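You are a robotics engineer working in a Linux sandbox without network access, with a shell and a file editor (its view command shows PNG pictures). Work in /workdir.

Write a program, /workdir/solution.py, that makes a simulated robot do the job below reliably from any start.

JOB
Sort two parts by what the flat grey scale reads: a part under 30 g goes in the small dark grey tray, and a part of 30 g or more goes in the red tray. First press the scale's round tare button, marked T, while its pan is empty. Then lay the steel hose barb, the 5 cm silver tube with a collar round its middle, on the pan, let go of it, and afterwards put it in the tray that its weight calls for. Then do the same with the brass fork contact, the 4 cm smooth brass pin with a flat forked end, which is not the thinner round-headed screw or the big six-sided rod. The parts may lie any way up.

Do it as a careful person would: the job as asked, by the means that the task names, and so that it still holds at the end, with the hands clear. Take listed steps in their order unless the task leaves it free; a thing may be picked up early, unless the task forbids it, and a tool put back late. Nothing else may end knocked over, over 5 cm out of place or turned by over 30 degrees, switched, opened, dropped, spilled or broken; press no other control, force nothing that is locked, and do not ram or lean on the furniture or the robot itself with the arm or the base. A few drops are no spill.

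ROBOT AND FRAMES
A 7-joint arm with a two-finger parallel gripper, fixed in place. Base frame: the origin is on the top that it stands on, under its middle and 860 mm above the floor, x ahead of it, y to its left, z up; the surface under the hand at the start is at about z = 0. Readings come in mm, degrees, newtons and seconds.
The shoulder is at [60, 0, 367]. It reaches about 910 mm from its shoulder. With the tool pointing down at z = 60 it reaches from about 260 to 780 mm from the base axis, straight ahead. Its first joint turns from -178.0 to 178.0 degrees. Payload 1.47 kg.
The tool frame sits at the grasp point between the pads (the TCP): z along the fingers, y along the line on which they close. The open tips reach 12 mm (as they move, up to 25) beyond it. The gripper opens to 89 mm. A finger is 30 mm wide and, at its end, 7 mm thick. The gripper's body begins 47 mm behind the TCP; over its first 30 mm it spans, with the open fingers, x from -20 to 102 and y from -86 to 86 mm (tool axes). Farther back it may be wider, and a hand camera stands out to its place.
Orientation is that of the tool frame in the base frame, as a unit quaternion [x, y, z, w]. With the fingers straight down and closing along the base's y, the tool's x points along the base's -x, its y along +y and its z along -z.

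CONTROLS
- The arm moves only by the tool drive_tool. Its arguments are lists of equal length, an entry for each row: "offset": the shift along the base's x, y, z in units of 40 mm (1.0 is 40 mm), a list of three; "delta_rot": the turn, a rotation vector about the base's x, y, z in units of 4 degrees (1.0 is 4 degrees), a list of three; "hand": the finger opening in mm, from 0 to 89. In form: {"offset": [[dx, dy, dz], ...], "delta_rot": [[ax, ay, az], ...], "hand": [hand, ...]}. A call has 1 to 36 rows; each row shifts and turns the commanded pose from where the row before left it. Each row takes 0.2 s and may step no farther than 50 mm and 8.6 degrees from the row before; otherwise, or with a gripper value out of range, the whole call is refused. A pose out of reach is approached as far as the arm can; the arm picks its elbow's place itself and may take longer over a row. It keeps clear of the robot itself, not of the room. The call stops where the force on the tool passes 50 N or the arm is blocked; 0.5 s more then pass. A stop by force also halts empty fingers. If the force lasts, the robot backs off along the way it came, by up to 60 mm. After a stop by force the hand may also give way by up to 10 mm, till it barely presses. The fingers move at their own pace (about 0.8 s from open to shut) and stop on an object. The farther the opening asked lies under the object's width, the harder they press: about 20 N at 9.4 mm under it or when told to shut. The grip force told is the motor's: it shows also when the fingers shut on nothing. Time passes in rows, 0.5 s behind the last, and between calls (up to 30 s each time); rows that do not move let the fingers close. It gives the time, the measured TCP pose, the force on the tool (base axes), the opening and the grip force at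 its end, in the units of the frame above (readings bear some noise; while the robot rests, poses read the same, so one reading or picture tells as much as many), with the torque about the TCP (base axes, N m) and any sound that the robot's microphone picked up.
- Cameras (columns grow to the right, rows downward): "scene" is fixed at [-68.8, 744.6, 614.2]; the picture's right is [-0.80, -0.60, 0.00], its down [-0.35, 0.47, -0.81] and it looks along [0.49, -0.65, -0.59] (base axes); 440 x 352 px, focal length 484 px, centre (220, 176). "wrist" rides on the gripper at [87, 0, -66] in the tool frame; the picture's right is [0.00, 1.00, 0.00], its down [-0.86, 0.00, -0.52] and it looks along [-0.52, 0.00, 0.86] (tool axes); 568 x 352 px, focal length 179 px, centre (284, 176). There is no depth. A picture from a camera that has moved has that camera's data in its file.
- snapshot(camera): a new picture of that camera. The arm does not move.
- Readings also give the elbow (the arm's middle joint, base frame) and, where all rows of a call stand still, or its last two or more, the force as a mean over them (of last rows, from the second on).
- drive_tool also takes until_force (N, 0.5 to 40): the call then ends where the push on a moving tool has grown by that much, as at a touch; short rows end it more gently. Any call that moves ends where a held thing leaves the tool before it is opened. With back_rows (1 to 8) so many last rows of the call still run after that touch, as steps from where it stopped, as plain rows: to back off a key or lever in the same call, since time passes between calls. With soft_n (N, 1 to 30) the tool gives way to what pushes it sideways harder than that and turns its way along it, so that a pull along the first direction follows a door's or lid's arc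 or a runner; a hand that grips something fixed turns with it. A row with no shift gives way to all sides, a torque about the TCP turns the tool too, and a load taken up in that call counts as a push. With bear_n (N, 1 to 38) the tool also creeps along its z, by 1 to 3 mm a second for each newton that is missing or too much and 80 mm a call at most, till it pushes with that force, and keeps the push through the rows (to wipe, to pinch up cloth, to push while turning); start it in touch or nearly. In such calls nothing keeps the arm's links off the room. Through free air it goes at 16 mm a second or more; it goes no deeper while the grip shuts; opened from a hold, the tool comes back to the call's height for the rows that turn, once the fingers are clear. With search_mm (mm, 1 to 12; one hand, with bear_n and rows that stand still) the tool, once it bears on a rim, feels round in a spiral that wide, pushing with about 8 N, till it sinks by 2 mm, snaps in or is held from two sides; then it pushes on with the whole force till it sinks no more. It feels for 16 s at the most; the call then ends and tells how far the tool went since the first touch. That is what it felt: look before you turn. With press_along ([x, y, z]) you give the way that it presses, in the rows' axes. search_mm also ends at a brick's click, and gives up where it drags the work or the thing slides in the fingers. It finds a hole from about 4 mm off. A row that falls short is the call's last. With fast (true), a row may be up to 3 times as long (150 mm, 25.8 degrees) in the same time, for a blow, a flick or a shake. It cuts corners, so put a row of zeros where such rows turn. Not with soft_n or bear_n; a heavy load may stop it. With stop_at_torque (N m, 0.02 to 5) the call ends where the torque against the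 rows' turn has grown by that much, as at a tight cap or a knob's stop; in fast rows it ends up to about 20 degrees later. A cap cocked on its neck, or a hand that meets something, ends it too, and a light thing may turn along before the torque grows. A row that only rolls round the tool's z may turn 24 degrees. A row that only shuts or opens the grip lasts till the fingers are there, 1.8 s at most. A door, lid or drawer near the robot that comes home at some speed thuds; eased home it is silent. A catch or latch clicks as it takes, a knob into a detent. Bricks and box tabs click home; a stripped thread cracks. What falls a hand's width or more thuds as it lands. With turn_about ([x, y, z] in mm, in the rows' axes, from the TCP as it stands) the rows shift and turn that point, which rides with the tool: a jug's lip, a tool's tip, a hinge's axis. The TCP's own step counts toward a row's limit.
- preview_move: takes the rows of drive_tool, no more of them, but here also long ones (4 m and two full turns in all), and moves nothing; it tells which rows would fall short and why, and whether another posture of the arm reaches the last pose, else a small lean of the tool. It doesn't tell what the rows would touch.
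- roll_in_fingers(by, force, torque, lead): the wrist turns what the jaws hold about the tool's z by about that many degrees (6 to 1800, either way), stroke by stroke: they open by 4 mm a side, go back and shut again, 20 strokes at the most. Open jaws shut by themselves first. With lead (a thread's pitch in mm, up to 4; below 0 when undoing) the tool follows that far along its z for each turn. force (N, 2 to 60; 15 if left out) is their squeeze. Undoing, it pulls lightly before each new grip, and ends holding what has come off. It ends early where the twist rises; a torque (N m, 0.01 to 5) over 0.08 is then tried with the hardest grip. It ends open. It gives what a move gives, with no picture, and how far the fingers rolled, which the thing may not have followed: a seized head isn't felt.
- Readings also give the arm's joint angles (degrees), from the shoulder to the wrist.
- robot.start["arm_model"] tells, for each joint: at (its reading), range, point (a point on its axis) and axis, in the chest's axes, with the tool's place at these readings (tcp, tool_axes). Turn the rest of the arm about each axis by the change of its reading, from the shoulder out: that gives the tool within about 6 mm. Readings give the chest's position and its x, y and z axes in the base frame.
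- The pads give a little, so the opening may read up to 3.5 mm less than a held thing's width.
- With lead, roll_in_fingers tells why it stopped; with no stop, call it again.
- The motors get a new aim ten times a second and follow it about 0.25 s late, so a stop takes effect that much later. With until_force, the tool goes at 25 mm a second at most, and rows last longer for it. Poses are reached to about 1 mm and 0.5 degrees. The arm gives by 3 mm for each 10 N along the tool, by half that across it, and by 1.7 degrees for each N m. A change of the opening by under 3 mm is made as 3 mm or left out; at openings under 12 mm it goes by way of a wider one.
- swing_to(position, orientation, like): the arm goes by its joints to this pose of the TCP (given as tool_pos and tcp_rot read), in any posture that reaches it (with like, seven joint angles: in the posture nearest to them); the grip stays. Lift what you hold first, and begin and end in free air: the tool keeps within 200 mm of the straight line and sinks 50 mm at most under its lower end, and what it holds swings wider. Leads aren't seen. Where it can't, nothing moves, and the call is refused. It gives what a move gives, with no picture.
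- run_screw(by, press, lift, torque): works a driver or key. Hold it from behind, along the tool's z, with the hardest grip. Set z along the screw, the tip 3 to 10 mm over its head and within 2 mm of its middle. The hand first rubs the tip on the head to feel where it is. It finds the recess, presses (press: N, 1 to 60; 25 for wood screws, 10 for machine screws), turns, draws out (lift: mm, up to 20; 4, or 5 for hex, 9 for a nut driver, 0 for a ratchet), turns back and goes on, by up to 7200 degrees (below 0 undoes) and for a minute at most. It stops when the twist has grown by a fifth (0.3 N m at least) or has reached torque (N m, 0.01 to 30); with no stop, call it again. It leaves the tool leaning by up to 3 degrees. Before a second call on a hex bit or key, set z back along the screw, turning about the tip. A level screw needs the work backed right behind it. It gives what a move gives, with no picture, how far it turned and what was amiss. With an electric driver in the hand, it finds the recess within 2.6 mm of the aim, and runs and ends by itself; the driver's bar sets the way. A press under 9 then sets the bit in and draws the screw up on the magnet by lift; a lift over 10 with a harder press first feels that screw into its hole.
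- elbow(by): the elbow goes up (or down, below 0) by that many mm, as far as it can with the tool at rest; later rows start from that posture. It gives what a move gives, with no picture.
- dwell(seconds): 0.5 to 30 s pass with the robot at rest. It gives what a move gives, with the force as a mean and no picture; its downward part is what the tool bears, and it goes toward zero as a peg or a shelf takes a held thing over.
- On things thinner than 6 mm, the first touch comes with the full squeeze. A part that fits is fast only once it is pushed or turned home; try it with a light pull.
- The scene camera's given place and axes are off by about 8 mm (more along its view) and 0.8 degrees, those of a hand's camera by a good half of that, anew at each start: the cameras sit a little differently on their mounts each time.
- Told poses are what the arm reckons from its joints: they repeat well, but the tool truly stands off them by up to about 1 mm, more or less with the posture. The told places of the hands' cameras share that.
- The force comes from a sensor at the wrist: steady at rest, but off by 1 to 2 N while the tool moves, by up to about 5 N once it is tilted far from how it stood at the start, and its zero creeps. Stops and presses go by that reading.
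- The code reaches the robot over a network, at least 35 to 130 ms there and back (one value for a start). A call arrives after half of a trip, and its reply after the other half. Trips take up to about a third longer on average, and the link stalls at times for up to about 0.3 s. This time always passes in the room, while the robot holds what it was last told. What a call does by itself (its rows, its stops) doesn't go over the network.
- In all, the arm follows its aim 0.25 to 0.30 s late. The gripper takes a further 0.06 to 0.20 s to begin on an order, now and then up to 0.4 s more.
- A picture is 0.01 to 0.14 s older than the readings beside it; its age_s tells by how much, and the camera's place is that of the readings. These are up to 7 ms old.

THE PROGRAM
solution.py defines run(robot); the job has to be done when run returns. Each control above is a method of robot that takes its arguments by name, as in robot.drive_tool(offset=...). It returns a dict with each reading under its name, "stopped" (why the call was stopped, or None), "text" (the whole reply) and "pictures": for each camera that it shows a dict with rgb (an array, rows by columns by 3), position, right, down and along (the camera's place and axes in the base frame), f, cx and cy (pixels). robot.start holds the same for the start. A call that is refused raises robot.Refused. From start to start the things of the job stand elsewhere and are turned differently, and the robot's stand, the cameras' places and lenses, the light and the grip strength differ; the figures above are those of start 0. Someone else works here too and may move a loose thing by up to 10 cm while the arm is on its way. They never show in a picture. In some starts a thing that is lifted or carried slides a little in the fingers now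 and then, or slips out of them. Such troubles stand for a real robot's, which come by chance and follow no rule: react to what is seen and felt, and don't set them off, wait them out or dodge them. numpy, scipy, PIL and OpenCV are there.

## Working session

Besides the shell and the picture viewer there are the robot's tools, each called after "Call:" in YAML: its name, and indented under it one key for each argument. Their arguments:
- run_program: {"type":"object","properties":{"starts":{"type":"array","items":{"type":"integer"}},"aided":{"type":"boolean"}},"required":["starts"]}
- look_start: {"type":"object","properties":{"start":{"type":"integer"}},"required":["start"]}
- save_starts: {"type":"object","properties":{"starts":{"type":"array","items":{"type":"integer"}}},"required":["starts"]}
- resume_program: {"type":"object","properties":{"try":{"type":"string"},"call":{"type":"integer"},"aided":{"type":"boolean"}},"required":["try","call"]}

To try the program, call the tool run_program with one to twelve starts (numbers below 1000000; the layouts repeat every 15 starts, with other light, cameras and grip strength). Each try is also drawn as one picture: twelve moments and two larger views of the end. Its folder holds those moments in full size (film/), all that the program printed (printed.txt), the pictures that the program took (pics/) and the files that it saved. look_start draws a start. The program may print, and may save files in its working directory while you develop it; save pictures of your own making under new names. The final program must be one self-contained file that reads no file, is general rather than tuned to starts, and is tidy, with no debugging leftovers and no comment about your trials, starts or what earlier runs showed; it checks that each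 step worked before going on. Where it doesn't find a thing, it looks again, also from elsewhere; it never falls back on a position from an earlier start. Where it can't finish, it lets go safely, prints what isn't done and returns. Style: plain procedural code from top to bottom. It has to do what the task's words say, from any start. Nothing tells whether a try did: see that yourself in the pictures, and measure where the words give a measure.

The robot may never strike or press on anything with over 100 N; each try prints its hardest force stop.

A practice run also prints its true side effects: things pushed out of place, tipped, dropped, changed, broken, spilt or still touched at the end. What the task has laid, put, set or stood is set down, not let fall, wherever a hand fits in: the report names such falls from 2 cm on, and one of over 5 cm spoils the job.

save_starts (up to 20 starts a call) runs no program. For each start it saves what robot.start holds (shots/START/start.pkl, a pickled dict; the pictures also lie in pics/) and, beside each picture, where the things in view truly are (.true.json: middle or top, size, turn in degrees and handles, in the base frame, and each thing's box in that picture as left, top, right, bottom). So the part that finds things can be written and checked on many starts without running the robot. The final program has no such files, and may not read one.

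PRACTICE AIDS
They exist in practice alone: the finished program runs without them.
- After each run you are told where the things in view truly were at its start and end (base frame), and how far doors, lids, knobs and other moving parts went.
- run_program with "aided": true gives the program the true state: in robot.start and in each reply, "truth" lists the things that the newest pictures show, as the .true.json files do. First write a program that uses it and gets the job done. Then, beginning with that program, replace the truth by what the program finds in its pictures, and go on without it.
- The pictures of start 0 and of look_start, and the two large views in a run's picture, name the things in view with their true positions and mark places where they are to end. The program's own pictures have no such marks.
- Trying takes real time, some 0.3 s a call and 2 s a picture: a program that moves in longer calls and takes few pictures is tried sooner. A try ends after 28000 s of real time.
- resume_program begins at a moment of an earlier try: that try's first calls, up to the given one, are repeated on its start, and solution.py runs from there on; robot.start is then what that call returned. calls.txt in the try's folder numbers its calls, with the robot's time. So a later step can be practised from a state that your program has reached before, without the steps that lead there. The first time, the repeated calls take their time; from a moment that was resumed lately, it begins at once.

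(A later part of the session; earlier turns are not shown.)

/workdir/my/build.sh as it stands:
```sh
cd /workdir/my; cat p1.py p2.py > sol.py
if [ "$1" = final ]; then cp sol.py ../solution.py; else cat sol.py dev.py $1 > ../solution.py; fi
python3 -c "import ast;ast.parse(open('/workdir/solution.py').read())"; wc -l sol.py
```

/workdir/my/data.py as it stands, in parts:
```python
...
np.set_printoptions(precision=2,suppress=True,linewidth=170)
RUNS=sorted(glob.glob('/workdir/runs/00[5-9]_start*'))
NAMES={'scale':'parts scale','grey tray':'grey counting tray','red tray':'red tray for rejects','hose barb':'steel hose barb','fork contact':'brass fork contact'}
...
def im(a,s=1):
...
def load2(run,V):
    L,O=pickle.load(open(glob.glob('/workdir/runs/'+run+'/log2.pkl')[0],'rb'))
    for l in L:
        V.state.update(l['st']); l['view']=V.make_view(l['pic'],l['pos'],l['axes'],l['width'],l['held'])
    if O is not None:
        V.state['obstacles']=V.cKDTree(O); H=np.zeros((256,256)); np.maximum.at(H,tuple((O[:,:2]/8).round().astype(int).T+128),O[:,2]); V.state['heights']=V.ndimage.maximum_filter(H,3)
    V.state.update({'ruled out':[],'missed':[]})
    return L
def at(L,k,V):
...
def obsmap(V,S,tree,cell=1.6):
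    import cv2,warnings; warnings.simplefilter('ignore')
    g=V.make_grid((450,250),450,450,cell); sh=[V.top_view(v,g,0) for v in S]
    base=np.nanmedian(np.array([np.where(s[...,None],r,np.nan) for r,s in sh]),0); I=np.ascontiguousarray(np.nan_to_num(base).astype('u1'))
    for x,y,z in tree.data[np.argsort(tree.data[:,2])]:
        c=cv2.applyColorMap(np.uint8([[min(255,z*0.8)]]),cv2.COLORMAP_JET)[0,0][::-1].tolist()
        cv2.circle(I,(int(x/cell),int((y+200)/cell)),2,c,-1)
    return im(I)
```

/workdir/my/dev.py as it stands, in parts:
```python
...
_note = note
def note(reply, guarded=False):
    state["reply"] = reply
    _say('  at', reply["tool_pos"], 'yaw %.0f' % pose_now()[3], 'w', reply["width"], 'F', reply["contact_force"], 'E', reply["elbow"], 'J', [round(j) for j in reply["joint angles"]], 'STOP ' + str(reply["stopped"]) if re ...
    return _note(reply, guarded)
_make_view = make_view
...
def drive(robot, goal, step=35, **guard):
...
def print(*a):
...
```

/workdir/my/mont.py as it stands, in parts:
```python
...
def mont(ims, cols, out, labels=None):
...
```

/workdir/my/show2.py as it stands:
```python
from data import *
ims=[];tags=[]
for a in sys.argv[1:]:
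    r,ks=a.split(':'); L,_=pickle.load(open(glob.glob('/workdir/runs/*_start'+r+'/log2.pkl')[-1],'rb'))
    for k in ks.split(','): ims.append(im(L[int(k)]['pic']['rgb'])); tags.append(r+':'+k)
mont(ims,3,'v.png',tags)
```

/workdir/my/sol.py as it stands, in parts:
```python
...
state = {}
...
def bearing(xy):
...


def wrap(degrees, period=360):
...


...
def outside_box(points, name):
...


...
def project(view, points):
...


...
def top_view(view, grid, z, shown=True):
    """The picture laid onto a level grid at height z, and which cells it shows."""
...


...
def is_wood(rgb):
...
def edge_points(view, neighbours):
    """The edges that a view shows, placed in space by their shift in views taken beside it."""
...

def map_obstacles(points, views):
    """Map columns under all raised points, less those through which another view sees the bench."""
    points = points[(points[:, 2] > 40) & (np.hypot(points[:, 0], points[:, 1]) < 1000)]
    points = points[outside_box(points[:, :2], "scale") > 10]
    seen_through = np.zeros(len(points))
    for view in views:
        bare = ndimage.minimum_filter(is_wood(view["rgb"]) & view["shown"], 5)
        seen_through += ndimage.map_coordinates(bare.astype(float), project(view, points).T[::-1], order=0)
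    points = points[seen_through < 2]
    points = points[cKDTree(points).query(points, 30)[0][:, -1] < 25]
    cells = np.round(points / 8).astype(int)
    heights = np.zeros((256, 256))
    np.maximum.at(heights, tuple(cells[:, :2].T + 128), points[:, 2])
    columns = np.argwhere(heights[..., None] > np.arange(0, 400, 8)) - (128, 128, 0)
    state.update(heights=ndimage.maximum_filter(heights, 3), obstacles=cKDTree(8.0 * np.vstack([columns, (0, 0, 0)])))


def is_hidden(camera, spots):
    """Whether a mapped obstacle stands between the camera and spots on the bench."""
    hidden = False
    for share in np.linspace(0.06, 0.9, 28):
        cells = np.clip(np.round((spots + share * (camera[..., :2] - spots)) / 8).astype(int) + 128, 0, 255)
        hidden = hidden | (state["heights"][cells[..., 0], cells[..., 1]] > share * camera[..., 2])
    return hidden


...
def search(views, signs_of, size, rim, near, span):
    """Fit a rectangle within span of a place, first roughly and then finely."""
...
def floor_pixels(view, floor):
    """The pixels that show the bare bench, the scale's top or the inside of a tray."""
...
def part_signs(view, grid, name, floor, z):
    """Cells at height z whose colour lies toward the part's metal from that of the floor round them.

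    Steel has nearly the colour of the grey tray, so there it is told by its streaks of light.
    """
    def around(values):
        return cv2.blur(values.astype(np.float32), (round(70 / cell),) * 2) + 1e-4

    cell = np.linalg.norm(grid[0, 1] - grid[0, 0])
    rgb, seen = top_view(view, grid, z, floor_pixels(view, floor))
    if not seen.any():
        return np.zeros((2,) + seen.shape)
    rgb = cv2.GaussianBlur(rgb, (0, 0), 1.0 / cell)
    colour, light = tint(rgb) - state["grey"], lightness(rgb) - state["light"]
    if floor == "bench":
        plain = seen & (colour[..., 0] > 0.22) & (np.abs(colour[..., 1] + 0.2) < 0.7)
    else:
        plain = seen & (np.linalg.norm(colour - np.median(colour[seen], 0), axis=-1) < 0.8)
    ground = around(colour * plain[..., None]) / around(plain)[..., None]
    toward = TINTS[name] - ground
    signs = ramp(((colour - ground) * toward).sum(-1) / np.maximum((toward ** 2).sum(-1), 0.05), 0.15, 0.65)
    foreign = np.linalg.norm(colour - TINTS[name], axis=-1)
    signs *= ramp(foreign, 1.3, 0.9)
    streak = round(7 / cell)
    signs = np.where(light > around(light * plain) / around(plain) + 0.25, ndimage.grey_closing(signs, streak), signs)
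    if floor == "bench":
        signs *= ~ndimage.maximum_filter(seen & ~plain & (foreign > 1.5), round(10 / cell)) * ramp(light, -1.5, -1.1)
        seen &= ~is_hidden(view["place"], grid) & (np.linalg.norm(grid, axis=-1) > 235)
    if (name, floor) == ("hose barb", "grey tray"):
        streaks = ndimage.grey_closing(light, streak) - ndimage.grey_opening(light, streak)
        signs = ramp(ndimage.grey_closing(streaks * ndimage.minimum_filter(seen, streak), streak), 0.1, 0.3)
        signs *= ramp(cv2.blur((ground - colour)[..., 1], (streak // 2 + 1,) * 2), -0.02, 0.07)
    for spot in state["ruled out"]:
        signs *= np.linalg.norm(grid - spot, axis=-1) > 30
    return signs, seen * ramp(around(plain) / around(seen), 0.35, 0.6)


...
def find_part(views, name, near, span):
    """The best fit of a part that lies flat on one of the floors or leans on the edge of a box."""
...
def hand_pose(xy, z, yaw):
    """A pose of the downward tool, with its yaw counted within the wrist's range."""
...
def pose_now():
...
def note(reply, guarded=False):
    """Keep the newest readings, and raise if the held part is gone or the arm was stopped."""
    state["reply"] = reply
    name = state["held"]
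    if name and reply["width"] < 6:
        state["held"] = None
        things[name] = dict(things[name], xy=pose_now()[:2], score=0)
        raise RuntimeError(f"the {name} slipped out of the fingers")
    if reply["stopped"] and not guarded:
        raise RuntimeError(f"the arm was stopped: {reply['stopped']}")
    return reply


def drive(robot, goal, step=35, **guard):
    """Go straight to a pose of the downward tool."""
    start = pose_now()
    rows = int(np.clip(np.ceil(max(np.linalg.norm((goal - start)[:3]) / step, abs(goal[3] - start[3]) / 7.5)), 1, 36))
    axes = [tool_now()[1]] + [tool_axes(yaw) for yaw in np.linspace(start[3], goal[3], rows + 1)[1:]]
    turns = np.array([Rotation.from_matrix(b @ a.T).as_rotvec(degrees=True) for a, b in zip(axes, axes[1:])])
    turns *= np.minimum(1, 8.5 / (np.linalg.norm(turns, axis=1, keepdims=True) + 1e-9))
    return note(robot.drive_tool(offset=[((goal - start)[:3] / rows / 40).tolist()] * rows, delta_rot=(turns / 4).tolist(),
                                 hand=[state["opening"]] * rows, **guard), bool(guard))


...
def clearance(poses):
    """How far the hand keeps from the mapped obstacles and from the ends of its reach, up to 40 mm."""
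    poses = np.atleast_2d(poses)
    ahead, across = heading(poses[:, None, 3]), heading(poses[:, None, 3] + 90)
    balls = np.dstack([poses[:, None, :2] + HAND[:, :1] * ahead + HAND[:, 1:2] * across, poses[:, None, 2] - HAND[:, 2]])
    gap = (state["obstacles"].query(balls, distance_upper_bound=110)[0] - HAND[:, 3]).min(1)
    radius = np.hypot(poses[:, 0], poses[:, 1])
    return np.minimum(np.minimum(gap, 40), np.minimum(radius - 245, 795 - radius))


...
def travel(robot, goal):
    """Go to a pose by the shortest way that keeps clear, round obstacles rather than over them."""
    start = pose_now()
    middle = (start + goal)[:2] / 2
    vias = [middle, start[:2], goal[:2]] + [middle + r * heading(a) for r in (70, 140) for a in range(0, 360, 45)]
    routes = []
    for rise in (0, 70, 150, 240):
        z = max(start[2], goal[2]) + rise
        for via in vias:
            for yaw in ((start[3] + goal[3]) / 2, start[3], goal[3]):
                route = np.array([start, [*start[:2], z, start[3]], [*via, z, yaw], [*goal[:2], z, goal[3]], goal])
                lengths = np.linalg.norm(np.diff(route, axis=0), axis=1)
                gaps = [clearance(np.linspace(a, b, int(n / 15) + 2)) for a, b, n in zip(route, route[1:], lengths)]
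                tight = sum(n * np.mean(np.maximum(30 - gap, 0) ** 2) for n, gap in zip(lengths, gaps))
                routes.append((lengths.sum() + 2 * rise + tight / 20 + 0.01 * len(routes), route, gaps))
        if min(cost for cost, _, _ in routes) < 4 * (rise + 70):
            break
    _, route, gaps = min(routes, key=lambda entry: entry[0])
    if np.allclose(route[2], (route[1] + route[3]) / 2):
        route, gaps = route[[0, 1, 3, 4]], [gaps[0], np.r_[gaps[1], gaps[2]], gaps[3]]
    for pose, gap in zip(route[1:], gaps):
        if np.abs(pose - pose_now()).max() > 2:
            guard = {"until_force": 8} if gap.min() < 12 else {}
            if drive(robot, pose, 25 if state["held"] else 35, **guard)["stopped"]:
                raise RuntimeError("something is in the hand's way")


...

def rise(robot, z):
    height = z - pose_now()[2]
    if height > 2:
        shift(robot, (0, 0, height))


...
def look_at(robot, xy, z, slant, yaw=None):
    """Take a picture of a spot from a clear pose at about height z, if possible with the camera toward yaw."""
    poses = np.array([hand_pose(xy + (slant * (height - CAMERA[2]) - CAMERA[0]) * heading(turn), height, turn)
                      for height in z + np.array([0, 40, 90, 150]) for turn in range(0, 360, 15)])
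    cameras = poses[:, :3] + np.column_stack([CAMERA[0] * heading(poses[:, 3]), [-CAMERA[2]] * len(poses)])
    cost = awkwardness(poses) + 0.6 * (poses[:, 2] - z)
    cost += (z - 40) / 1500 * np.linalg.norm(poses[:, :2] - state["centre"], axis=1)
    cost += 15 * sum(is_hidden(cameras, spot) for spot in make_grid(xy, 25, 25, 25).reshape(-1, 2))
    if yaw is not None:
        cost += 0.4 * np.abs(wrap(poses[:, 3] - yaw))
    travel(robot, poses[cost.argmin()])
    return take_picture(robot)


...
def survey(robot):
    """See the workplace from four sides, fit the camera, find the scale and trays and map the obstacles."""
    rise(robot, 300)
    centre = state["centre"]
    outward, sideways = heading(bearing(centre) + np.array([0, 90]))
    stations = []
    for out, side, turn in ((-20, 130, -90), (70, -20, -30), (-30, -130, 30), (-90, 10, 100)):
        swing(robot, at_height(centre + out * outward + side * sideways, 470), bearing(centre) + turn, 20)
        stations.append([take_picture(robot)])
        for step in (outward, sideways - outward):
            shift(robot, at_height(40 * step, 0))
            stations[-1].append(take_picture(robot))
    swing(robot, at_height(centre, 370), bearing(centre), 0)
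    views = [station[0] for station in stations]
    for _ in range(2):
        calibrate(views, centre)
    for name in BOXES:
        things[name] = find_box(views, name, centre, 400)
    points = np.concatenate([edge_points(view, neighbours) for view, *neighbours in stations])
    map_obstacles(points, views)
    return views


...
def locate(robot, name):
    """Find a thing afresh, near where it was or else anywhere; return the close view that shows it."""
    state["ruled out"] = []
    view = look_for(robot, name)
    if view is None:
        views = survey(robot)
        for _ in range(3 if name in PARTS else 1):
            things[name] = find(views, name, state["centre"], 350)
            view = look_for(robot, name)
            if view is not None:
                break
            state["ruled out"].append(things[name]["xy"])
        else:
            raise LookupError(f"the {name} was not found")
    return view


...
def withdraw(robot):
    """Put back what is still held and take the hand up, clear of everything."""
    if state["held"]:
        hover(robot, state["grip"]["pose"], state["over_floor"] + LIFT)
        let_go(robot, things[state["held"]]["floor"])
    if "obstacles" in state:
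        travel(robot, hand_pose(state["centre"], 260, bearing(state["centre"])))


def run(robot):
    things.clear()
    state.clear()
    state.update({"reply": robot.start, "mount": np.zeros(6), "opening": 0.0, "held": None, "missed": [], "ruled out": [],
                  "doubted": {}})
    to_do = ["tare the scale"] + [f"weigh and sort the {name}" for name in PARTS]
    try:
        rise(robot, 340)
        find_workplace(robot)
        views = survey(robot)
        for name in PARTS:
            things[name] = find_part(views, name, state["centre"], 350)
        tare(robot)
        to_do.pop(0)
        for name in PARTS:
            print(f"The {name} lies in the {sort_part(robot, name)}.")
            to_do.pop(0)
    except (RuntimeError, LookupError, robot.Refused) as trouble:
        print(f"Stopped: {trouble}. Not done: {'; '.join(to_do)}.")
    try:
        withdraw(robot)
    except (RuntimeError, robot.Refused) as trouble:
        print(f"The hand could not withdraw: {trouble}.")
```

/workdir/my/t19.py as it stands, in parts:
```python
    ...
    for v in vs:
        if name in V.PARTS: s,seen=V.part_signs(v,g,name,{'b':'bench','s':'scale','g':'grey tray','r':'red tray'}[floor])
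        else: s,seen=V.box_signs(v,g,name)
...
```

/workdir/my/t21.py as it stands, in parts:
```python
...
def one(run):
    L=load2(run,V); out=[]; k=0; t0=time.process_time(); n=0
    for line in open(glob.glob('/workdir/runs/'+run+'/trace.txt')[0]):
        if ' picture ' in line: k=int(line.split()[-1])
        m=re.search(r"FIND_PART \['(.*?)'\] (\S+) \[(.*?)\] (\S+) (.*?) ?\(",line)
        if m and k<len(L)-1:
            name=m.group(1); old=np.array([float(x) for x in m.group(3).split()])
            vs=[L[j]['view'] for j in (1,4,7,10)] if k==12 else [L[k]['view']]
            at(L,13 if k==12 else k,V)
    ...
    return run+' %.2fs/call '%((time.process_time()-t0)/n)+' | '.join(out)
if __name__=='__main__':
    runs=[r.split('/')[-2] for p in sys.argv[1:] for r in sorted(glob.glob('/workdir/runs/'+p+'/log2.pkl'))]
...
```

View /workdir/my/v.png

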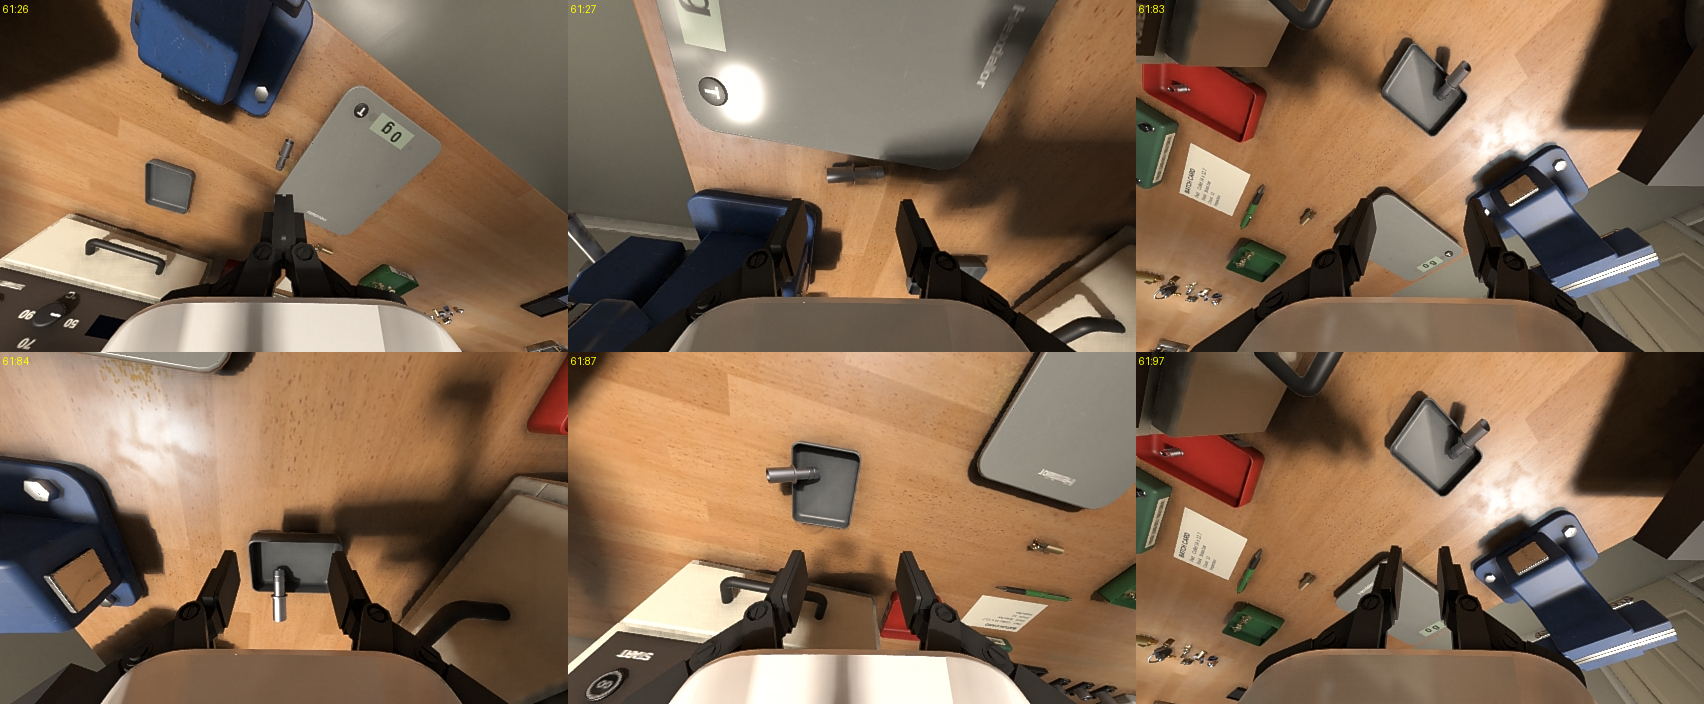

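```bash
cd /workdir/my; sed -i "s/glob.glob('\/workdir\/runs\/\*_start'+r+'\/log2.pkl')\[-1\]/sorted(glob.glob('\/workdir\/runs\/*_start'+r+'\/log2.pkl'))[-1]/" show2.py; sed -i "s/open(glob.glob('\/workdir\/runs\/'+run+'\/log2.pkl')\[0\]/open(sorted(glob.glob('\/workdir\/runs\/'+run+'\/log2.pkl'))[-1]/" data.py; sed -n '1278,1316p' ../runs/016_start61/trace.txt | cut -c1-130 | grep -v "  at.*\] $" ; python3 show2.py 61:26,27,83,84,87,116
```

```text
1143.9 picture 177
1143.9 FIND_PART ['fork contact'] 0.45 [647.  152.8] 154 red tray (0.2s)
1143.9 drive [ 665.2  167.4  250.  -104.8]  clear 36
1145.2   at [664.7, 167.1, 249.7] yaw -105 w 24.8 F [0.2, 1.7, -1.3] E [253.1, 93.2, 574.0] J [31, 36, -21, 81, 14, 65, 112]  
1145.2 drive [654.8 152.8 250.    0. ]  clear 40
1148.7   at [655.4, 153.8, 250.5] yaw 0 w 24.8 F [0.0, 1.2, -0.7] E [251.0, 53.8, 589.0] J [17, 32, -3, 86, 2, 62, 13]  
1149.8   at [655.4, 153.7, 250.4] yaw 0 w 24.8 F [0.0, 1.2, -0.7] E [251.0, 53.8, 589.0] J [17, 32, -3, 86, 2, 62, 13]  
1149.8 picture 178
1149.8 FIND_PART ['fork contact'] 0.55 [729.  195.8] 49 bench (0.2s)
1149.8 drive [6.554e+02 1.537e+02 3.100e+02 1.000e-01]  clear 40
1151.2   at [655.3, 153.8, 309.3] yaw 0 w 24.8 F [-0.1, 1.8, -1.0] E [244.0, 52.0, 595.0] J [16, 30, -3, 79, 1, 71, 14]  
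1151.2 drive [710.8 214.1 310.  135. ]  clear 40
1155.6   at [711.1, 212.6, 310.1] yaw 135 w 24.8 F [0.5, 1.6, -0.7] E [314.9, 63.0, 507.2] J [10, 52, 19, 44, -15, 86, -112]  
1156.7   at [711.0, 212.6, 310.0] yaw 135 w 24.8 F [0.5, 1.7, -0.7] E [314.9, 63.0, 507.2] J [10, 52, 19, 44, -15, 86, -112]  
1156.7 picture 179
1156.7 FIND_PART ['fork contact'] 0.43 [728.  192.8] 46 bench (0.2s)
1156.7 PLAN_GRIP ['fork contact'] [724. 195.  25. 154.] open 64 w 42 cost 512  (0.0s)
1156.7 drive [723.7 195.  310.  154. ]  clear 40
1158.5   at [723.9, 194.9, 309.9] yaw 154 w 63.7 F [0.0, 1.7, -0.8] E [324.9, 63.0, 488.0] J [10, 56, 21, 36, -17, 89, -132]  
1158.5 drive [723.7 195.   80.4 154. ] {'until_force': 8} clear -17
1162.8   at [724.2, 195.0, 233.7] yaw 154 w 63.7 F [0.5, 2.7, 0.6] E [323.0, 48.0, 498.0] J [6, 54, 21, 53, -18, 75, -130] STOP st
1162.8 PRINT Trying again: something is in the hand's way.
1162.8 drive [652.3 179.5 233.7 154. ] {'until_force': 8} clear 7
1166.5   at [652.0, 179.5, 233.6] yaw 154 w 63.7 F [0.5, 1.3, -1.1] E [271.9, 16.9, 574.9] J [-1, 36, 24, 85, -15, 62, -128]  
1166.5 drive [720.3 164.1 233.7  75. ]  clear 27
1169.0   at [686.5, 198.6, 237.9] yaw 101 w 63.4 F [-0.7, 2.4, -0.3] E [281.0, 46.2, 561.0] J [9, 40, 13, 78, -11, 60, -76] STOP s
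1169.0 PRINT Trying again: the arm was stopped: stopped in row 10: the force on the tool passed its limit at 50 N (the readings ar
1169.0 drive [703.4 181.3 237.9  75. ]  clear 26
1171.0   at [689.0, 220.5, 242.5] yaw 80 w 64.0 F [-2.2, 1.5, 1.9] E [290.1, 63.0, 544.9] J [13, 43, 10, 69, -8, 66, -57] STOP sto
1171.0 PRINT Trying again: the arm was stopped: stopped in row 4: the arm was blocked (hand on something outside); the commanded p
1171.0 drive [689.  220.5 242.5  77.6]  clear 38
1171.9   at [688.2, 223.6, 243.6] yaw 77 w 64.0 F [-1.7, 4.9, 3.5] E [293.9, 65.1, 539.0] J [14, 45, 10, 66, -7, 69, -55]  
1171.9 drive [720.3 164.1 242.5  75. ]  clear 22
1173.1   at [693.6, 220.8, 247.9] yaw 79 w 62.7 F [0.3, 2.2, 0.5] E [293.1, 63.0, 541.0] J [13, 44, 10, 67, -8, 68, -56] STOP stop
1173.1 PRINT Trying again: the arm was stopped: stopped in row 2: the force on the tool passed its limit at 71 N (the readings are
1173.1 drive [720.3 164.1 247.9  75. ]  clear 23
1174.4   at [693.7, 220.0, 249.6] yaw 80 w 60.7 F [0.4, 2.7, 0.5] E [295.9, 63.0, 537.0] J [13, 45, 10, 65, -7, 70, -57] STOP stop
1174.4 PRINT Trying again: the arm was stopped: stopped in row 2: the force on the tool passed its limit at 59 N (the readings are
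1174.4 PRINT GAVE UP too many tries with the fork contact
```

View /workdir/my/v.png

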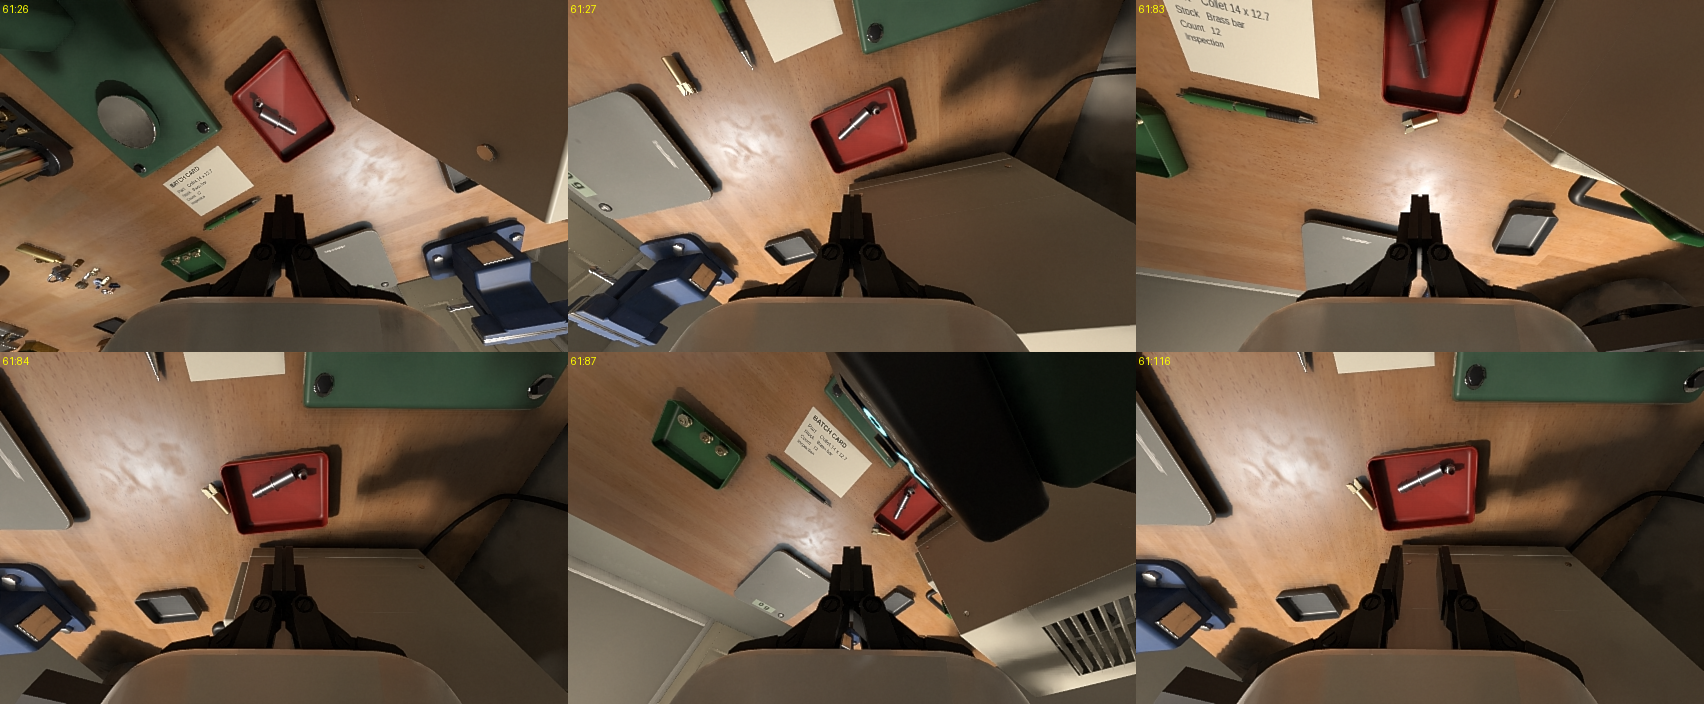

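```bash
cd /workdir/my; cat > t22.py <<'E'
from data import *
import sol as V
ims=[]
for r in sys.argv[1:]:
    L=load2(r,V); at(L,13,V)
    S=[L[k]['view'] for k in (1,4,7,10)]
    ims.append(obsmap(V,S,V.state['obstacles']))
ims.append(im(L[4]['pic']['rgb'])); ims.append(im(L[7]['pic']['rgb']))
W=sum(i.width for i in ims[:-2])+568; M=Image.new('RGB',(W,704)); x=0
for i in ims[:-2]: M.paste(i,(x,0)); x+=i.width
M.paste(ims[-2],(x,0)); M.paste(ims[-1],(x,352)); M.save('v.png')
H=V.state['heights']
for y in range(280,60,-24): print(y,[int(H[x//8+128,y//8+128]) for x in range(704,880,16)])
E
python3 t22.py 013_start51 016_start61
```

```text
280 [0, 0, 0, 0, 0, 0, 0, 0, 0, 0, 0]
256 [0, 0, 0, 0, 0, 0, 0, 0, 0, 0, 0]
232 [0, 0, 0, 0, 0, 40, 40, 40, 0, 0, 0]
208 [0, 0, 0, 216, 216, 128, 136, 136, 0, 0, 0]
184 [0, 0, 0, 0, 232, 224, 176, 136, 0, 0, 0]
160 [0, 0, 0, 0, 0, 176, 232, 224, 0, 0, 0]
136 [0, 0, 0, 0, 0, 232, 232, 224, 184, 184, 144]
112 [0, 0, 0, 0, 0, 232, 232, 224, 184, 184, 168]
88 [0, 0, 0, 0, 0, 0, 0, 0, 0, 0, 56]
64 [0, 0, 0, 0, 0, 0, 0, 0, 0, 0, 0]
```

View /workdir/my/v.png

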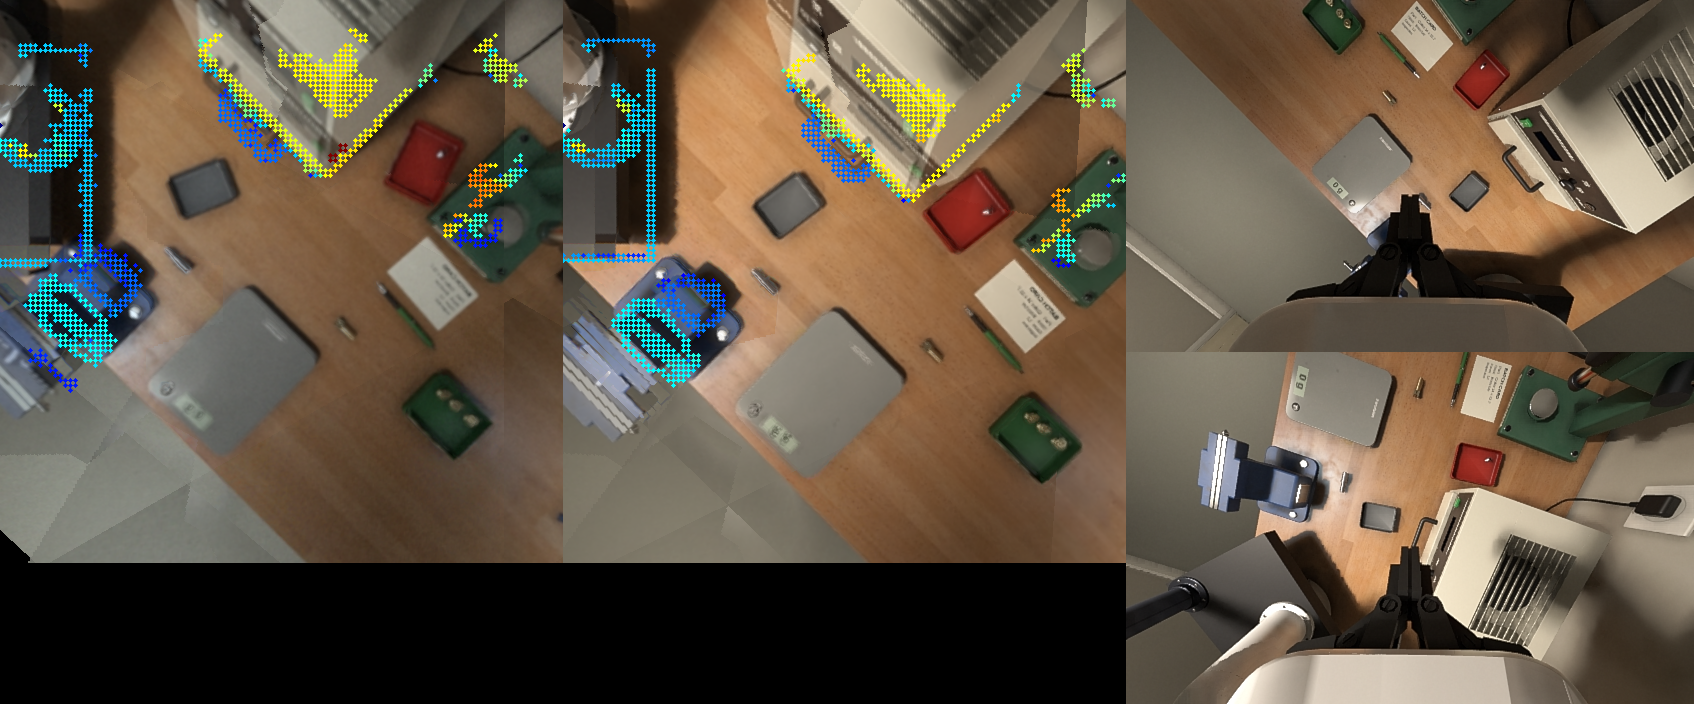

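```bash
cd /workdir/my; python3 - <<'E'
def rep(a,b):
    global s
    assert s.count(a)==1,(a,s.count(a)); s=s.replace(a,b)
s=open('p1.py').read()
a=s.index('def map_obstacles('); b=s.index('def is_hidden(')
s=s[:a]+'''def map_obstacles(points, views):
    """Map columns under all raised points, less those through which other views see the bench.

    Where no view shows the air above a point, the thing may be taller and wider than it seems.
    """
    def count(masks, points):
        return sum(ndimage.map_coordinates(mask.astype(float), project(view, points).T[::-1], order=0)
                   for view, mask in zip(views, masks))

    points = points[(points[:, 2] > 40) & (np.hypot(points[:, 0], points[:, 1]) < 1000)]
    points = points[outside_box(points[:, :2], "scale") > 10]
    points = points[count([ndimage.minimum_filter(is_wood(view["rgb"]) & view["shown"], 5) for view in views], points) < 2]
    points = points[cKDTree(points).query(points, 30)[0][:, -1] < 25]
    cells = np.round(points[:, :2] / 8).astype(int) + 128
    heights, topless = np.zeros((2, 256, 256))
    np.maximum.at(heights, tuple(cells.T), points[:, 2])
    topless[tuple(cells[count([view["shown"] for view in views], points + (0, 0, 50)) == 0].T)] = 1
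    heights[ndimage.binary_dilation(topless, iterations=3)] = 440
    columns = np.argwhere(heights[..., None] > np.arange(0, 440, 8)) - (128, 128, 0)
    state.update(heights=ndimage.maximum_filter(heights, 3), obstacles=cKDTree(8.0 * np.vstack([columns, (0, 0, 0)])))


'''+s[b:]
rep('''    rgb, seen = top_view(view, grid, z, floor_pixels(view, floor))
    if not seen.any():
''','''    rgb, seen = top_view(view, grid, z, floor_pixels(view, floor))
    if not seen.any():
''')
rep('''        seen &= ~is_hidden(view["place"], grid) & (np.linalg.norm(grid, axis=-1) > 235)
''','''        # A patch that runs out of sight may be a corner of something large.
        border = ndimage.binary_dilation(~top_view(view, grid, z)[1], iterations=2)
        seen &= ~ndimage.binary_propagation(border & seen & (signs > 0.6), mask=seen & (signs > 0.6))
        seen &= ~is_hidden(view["place"], grid) & (np.linalg.norm(grid, axis=-1) > 235)
''')
open('p1.py','w').write(s)

s=open('p2.py').read()
rep('''def note(reply, guarded=False):
    """Keep the newest readings, and raise if the held part is gone or the arm was stopped."""''','''def note(reply, may_stop=False):
    """Keep the newest readings, and raise if the held part is gone or the arm was stopped unexpectedly."""''')
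rep('''and not guarded:''','''and not may_stop:''')
rep('''hand=[state["opening"]] * rows, **guard), bool(guard))''','''hand=[state["opening"]] * rows, **guard), may_stop=True)''')
rep('''    """Go straight to a pose of the downward tool."""''','''    """Go straight to a pose of the downward tool, or as far as it gets."""''')
rep('''    radius = np.hypot(poses[:, 0], poses[:, 1])
    return np.minimum(''','''    for bump in state["bumps"]:
        gap = np.minimum(gap, np.linalg.norm(poses[:, :3] - bump, axis=1) / 2)
    radius = np.hypot(poses[:, 0], poses[:, 1])
    return np.minimum(''')
rep('''keeps from the mapped obstacles and from the ends of its reach, up to 40 mm.''','''keeps from obstacles, mapped or felt, and from the ends of its reach, up to 40 mm.''')
rep('''    start = pose_now()
    middle = ''','''    if clearance(goal)[0] < -10:
        raise RuntimeError("there is no room for the hand")
    start = pose_now()
    middle = ''')
rep('''    for pose, gap in zip(route[1:], gaps):
        if np.abs(pose - pose_now()).max() > 2:
            guard = {"until_force": 8} if gap.min() < 12 else {}
            if drive(robot, pose, 25 if state["held"] else 35, **guard)["stopped"]:
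                raise RuntimeError("something is in the hand's way")
''','''    for before, pose, gap in zip(route, route[1:], gaps):
        guard = {"until_force": 8} if gap.min() < 20 else {}
        if np.abs(pose - pose_now()).max() > 2 and drive(robot, pose, 25 if state["held"] else 35, **guard)["stopped"]:
            state["bumps"].append(pose_now()[:3])
            drive(robot, before, until_force=8)
            raise RuntimeError("something is in the hand's way")
''')
rep('''def rise(robot, z):''','''def go_home(robot):
    travel(robot, hand_pose(state["centre"], 300, bearing(state["centre"])))


def rise(robot, z):''')
rep('''    rise(robot, 300)
    centre = state["centre"]''','''    centre = state["centre"]''')
rep('''    if view is None:
        views = survey(robot)''','''    if view is None:
        go_home(robot)
        views = survey(robot)''')
rep('''        travel(robot, hand_pose(state["centre"], 260, bearing(state["centre"])))''','''        go_home(robot)''')
rep('''        cost += 0.4 * np.abs(wrap(poses[:, 3] - yaw))
''','''        cost += 0.4 * np.abs(wrap(poses[:, 3] - yaw))
    state["opening"] = 0.0
''')
rep('''    state.update({"reply": robot.start, "mount": np.zeros(6), "opening": 0.0, "held": None, "missed": [], "ruled out": [],
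                  "doubted": {}})''','''    state.update({"reply": robot.start, "mount": np.zeros(6), "opening": 0.0, "held": None,
                  "missed": [], "bumps": [], "ruled out": [], "doubted": {}})''')
open('p2.py','w').write(s)
s=open('dev.py').read()
s=s.replace('guarded=False','may_stop=False').replace('_note(reply, guarded)','_note(reply, may_stop)')
open('dev.py','w').write(s)
s=open('data.py').read()
s=s.replace("{'ruled out':[],'missed':[]}","{'ruled out':[],'missed':[],'bumps':[]}")
open('data.py','w').write(s)
E
sh build.sh
cat > t23.py <<'E'
# rebuild the map from logged survey; clearance of logged poses; picture
from data import *
import sol as V, re, cv2
from multiprocessing import Pool
cv2.setNumThreads(1)
def one(run):
    L=load2(run,V); at(L,13,V)
    st=[[L[k+j]['view'] for j in range(3)] for k in (1,4,7,10)]
    old=V.state['obstacles']
    P=np.concatenate([V.edge_points(v,n) for v,*n in st]); V.map_obstacles(P,[s[0] for s in st]); new=V.state['obstacles']
    G=np.array([[float(x) for x in re.search(r'\[(.*?)\]',l).group(1).split()] for l in open('/workdir/runs/'+run+'/trace.txt') if ' drive ' in l])
    c=V.clearance(G); V.state['obstacles']=old; c0=V.clearance(G)
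    i=np.argsort(c-c0)[:2]
    return run+' min old %.0f new %.0f '%(c0.min(),c.min())+' '.join('%s %.0f>%.0f'%(G[j].round(),c0[j],c[j]) for j in i if c[j]<c0[j]-1), obsmap(V,[s[0] for s in st],new,2.4)
if __name__=='__main__':
    runs=[r.split('/')[-2] for p in sys.argv[1:] for r in sorted(glob.glob('/workdir/runs/'+p+'/log2.pkl'))]
    with Pool(2) as p: R=p.map(one,runs,1)
    print('\n'.join(r[0] for r in R)); mont([r[1] for r in R][:8],4,'v.png',runs[:8])
E
time python3 t23.py '016*' '01[34]*' '012*'
```

```text
891 sol.py
Still running in the background as job /tmp/bash_jobs.1000/073907abb6f7 (pid 3815).
```

View /workdir/my/v.png

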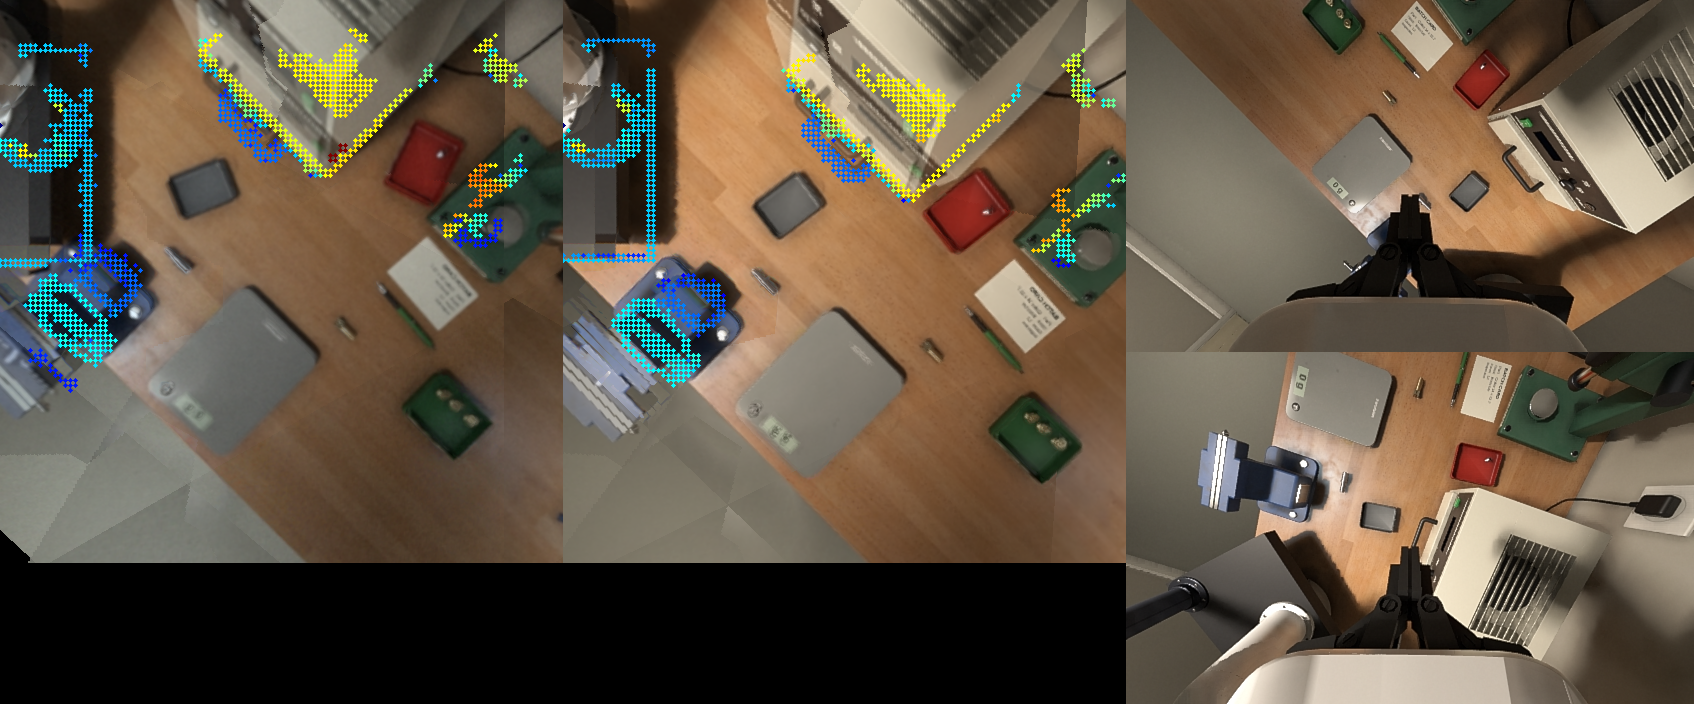

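```bash
kill -- -$(cat /tmp/bash_jobs.1000/073907abb6f7/pid); cd /workdir/my; python3 - <<'E'
s=open('data.py').read()
s=s.replace("for x,y,z in tree.data[np.argsort(tree.data[:,2])]:","top={}\n    for x,y,z in tree.data.tolist(): top[x,y]=max(z,top.get((x,y),0))\n    for (x,y),z in top.items():").replace("z*0.8","z*0.57").replace(",2,c,-1)",",1,c,-1)")
open('data.py','w').write(s)
E
time timeout 500 python3 t23.py '016*' '01[34]*' '012*'
```

```text
016_start61 min old -37 new -57 [724. 195. 310. 154.] 40>-39 [720. 200. 310. 146.] 40>-36
013_start49 min old 17 new 17 [592. 230. 260. -45.] 40>34 [592. 230. 130. -45.] 40>35
013_start51 min old 15 new -5 [633. 102. 260. -45.] 31>6 [668.  68.  26. -48.] 19>-5
013_start52 min old 18 new 18 
013_start53 min old 9 new 9 
013_start54 min old 21 new 21 [294.  24. 130.  30.] 40>29 [276.   9.  68.  30.] 31>29
014_start55 min old 20 new 20 
014_start56 min old 19 new 19 [616. 189.  39.  74.] 40>37 [616. 189.  68.  74.] 40>37
014_start57 min old 13 new 13 [291.  30.  88.  31.] 40>33 [291.  30. 130.  31.] 40>33
014_start58 min old 19 new 19 
014_start59 min old 24 new -8 [673. 310. 180. -90.] 24>-8 [648. 360. 180. -90.] 40>27
012_start1 min old 5 new 5 [632. 139. 170.  38.] 40>9 [622. 178. 170. -18.] 36>12
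012_start2 min old 20 new 20 
012_start3 min old 11 new 11 [638. 272.  68.   8.] 37>16
012_start5 min old 19 new 15 [602. 216. 130. -13.] 35>16 [602. 216.  26. -13.] 34>16
real	0m47.633s
user	1m23.277s
sys	0m4.803s
```

View /workdir/my/v.png

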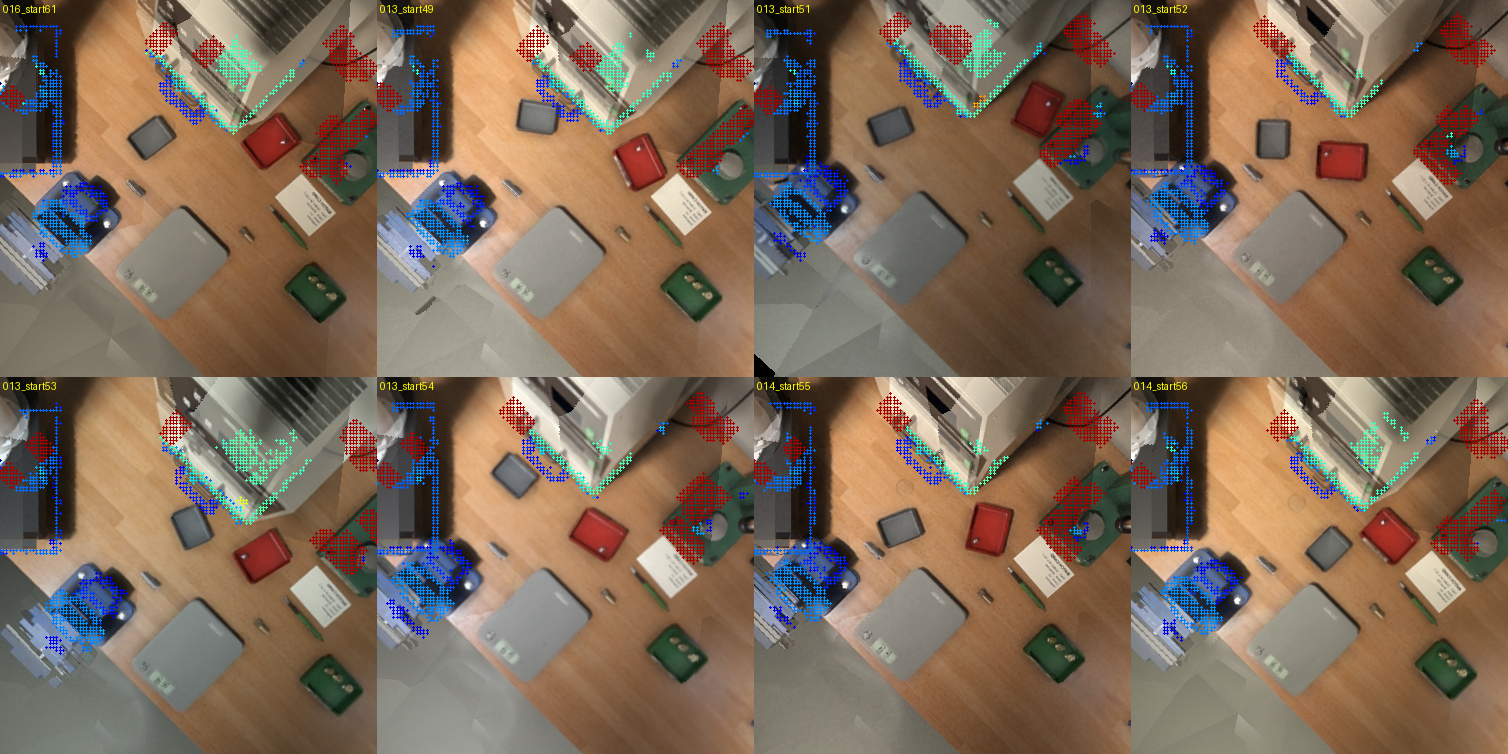

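```bash
cd /workdir/my; sed -i 's/binary_dilation(topless, iterations=3)/binary_dilation(topless, iterations=2)/' p1.py; sed -i 's/clearance(goal)\[0\] < -10/clearance(goal)[0] < -20/' p2.py; sh build.sh
cat > t24.py <<'E'
# re-run the part finder on the logged calls; report changes
from data import *
import sol as V, re, cv2
from multiprocessing import Pool
cv2.setNumThreads(1)
def one(run):
    L=load2(run,V); out=[]; k=0; aim=None; prev={}
    for line in open(glob.glob('/workdir/runs/'+run+'/trace.txt')[0]):
        if ' picture ' in line: k=int(line.split()[-1])
        m=re.search(r"FIND_PART \['(.*?)'\] (\S+) \[(.*?)\] (\S+) (.*?) ?\(",line)
        if m and k<min(len(L)-1,120) and k!=13 and (k==12 or L[k]['pos'][2]<330):
            name=m.group(1); old=np.array([float(x) for x in m.group(3).split()])
            vs=[L[j]['view'] for j in (1,4,7,10)] if k==12 else [L[k]['view']]
            at(L,13 if k==12 else k,V)
            near,span=(V.state['centre'],350) if k==12 else (old,60)
            f=V.find_part(vs,name,near,span)
            if abs(f['score']-float(m.group(2)))>0.07 or np.linalg.norm(f['xy']-old)>8: out.append('#%d %s %s %s > %.2f %s'%(k,name[:4],m.group(2),old.round().astype(int),f['score'],f['xy'].round().astype(int)))
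    return run+' '+' | '.join(out)
if __name__=='__main__':
    runs=[r.split('/')[-2] for p in sys.argv[1:] for r in sorted(glob.glob('/workdir/runs/'+p+'/log2.pkl'))]
    with Pool(2) as p: print('\n'.join(x[:1500] for x in p.map(one,runs,1)))
E
time timeout 550 python3 t24.py '016*' '01[2-4]*'
```

```text
891 sol.py
016_start61 #49 hose 0.49 [276 308] > -0.07 [341 243] | #50 hose 0.41 [277 316] > 0.06 [253 372] | #51 hose 0.39 [238 374] > 0.08 [299 436] | #54 hose 0.44 [276 315] > 0.36 [237 375] | #55 hose 0.48 [245 367] > 0.41 [262 352] | #55 hose 0.41 [157 222] > -0.02 [197 171] | #56 hose 0.50 [130 254] > 0.07 [ 85 267] | #57 hose 0.47 [131 252] > 0.51 [169 226] | #58 hose 0.43 [129 253] > 0.27 [110 269] | #59 hose 0.39 [185 221] > 0.09 [247 234] | #60 hose 0.45 [175 216] > 0.54 [168 221] | #84 fork 0.60 [710 232] > 0.04 [729 201] | #86 fork 0.47 [686 247] > 0.15 [726 194] | #97 fork 0.61 [674 259] > 0.12 [726 195] | #104 fork 0.59 [675 260] > 0.16 [726 196] | #111 fork 0.63 [674 260] > 0.16 [728 196] | #116 fork 0.78 [709 232] > 0.09 [665 268]
012_start1 #17 hose 0.12 [335 315] > 0.23 [343 321]
012_start2 #27 fork 0.25 [651 404] > 0.80 [659 410] | #28 fork 0.38 [654 405] > -0.01 [638 403]
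012_start3 
012_start5 #14 fork -0.02 [466 366] > 0.14 [521 354]
013_start49 
013_start51 
013_start52 
013_start53 #17 hose 0.33 [293 234] > 0.08 [297 239] | #18 hose 0.74 [279 231] > 0.06 [300 281]
013_start54 
014_start55 
014_start56 #27 fork 0.10 [649 300] > 0.36 [668 271]
014_start57 
014_start58 
014_start59 #18 hose 0.56 [355 385] > 0.19 [290 361] | #32 fork 0.73 [673 334] > 0.16 [658 377]
real	0m51.902s
user	1m38.551s
sys	0m1.252s
```

```bash
cd /workdir/my; sed -i "s/'r':'red tray'}\[floor\])/'r':'red tray'}[floor],{'b':8,'s':26}.get(floor,12))/" t19.py; python3 t19.py 53:18:b:b:282:231 59:18:b:b:357:386 61:60:b:b:168:221
```

```text
53:18:b:b:282:231 {'score': np.float32(0.21362187), 'xy': array([325., 327.]), 'yaw': np.int64(33), 'floor': 'bench', 'leaning': False}
59:18:b:b:357:386 {'score': np.float32(-0.06367896), 'xy': array([250., 471.]), 'yaw': np.int64(178), 'floor': 'bench', 'leaning': False}
61:60:b:b:168:221 {'score': np.float32(0.5531033), 'xy': array([168., 220.]), 'yaw': np.int64(164), 'floor': 'bench', 'leaning': False}
```

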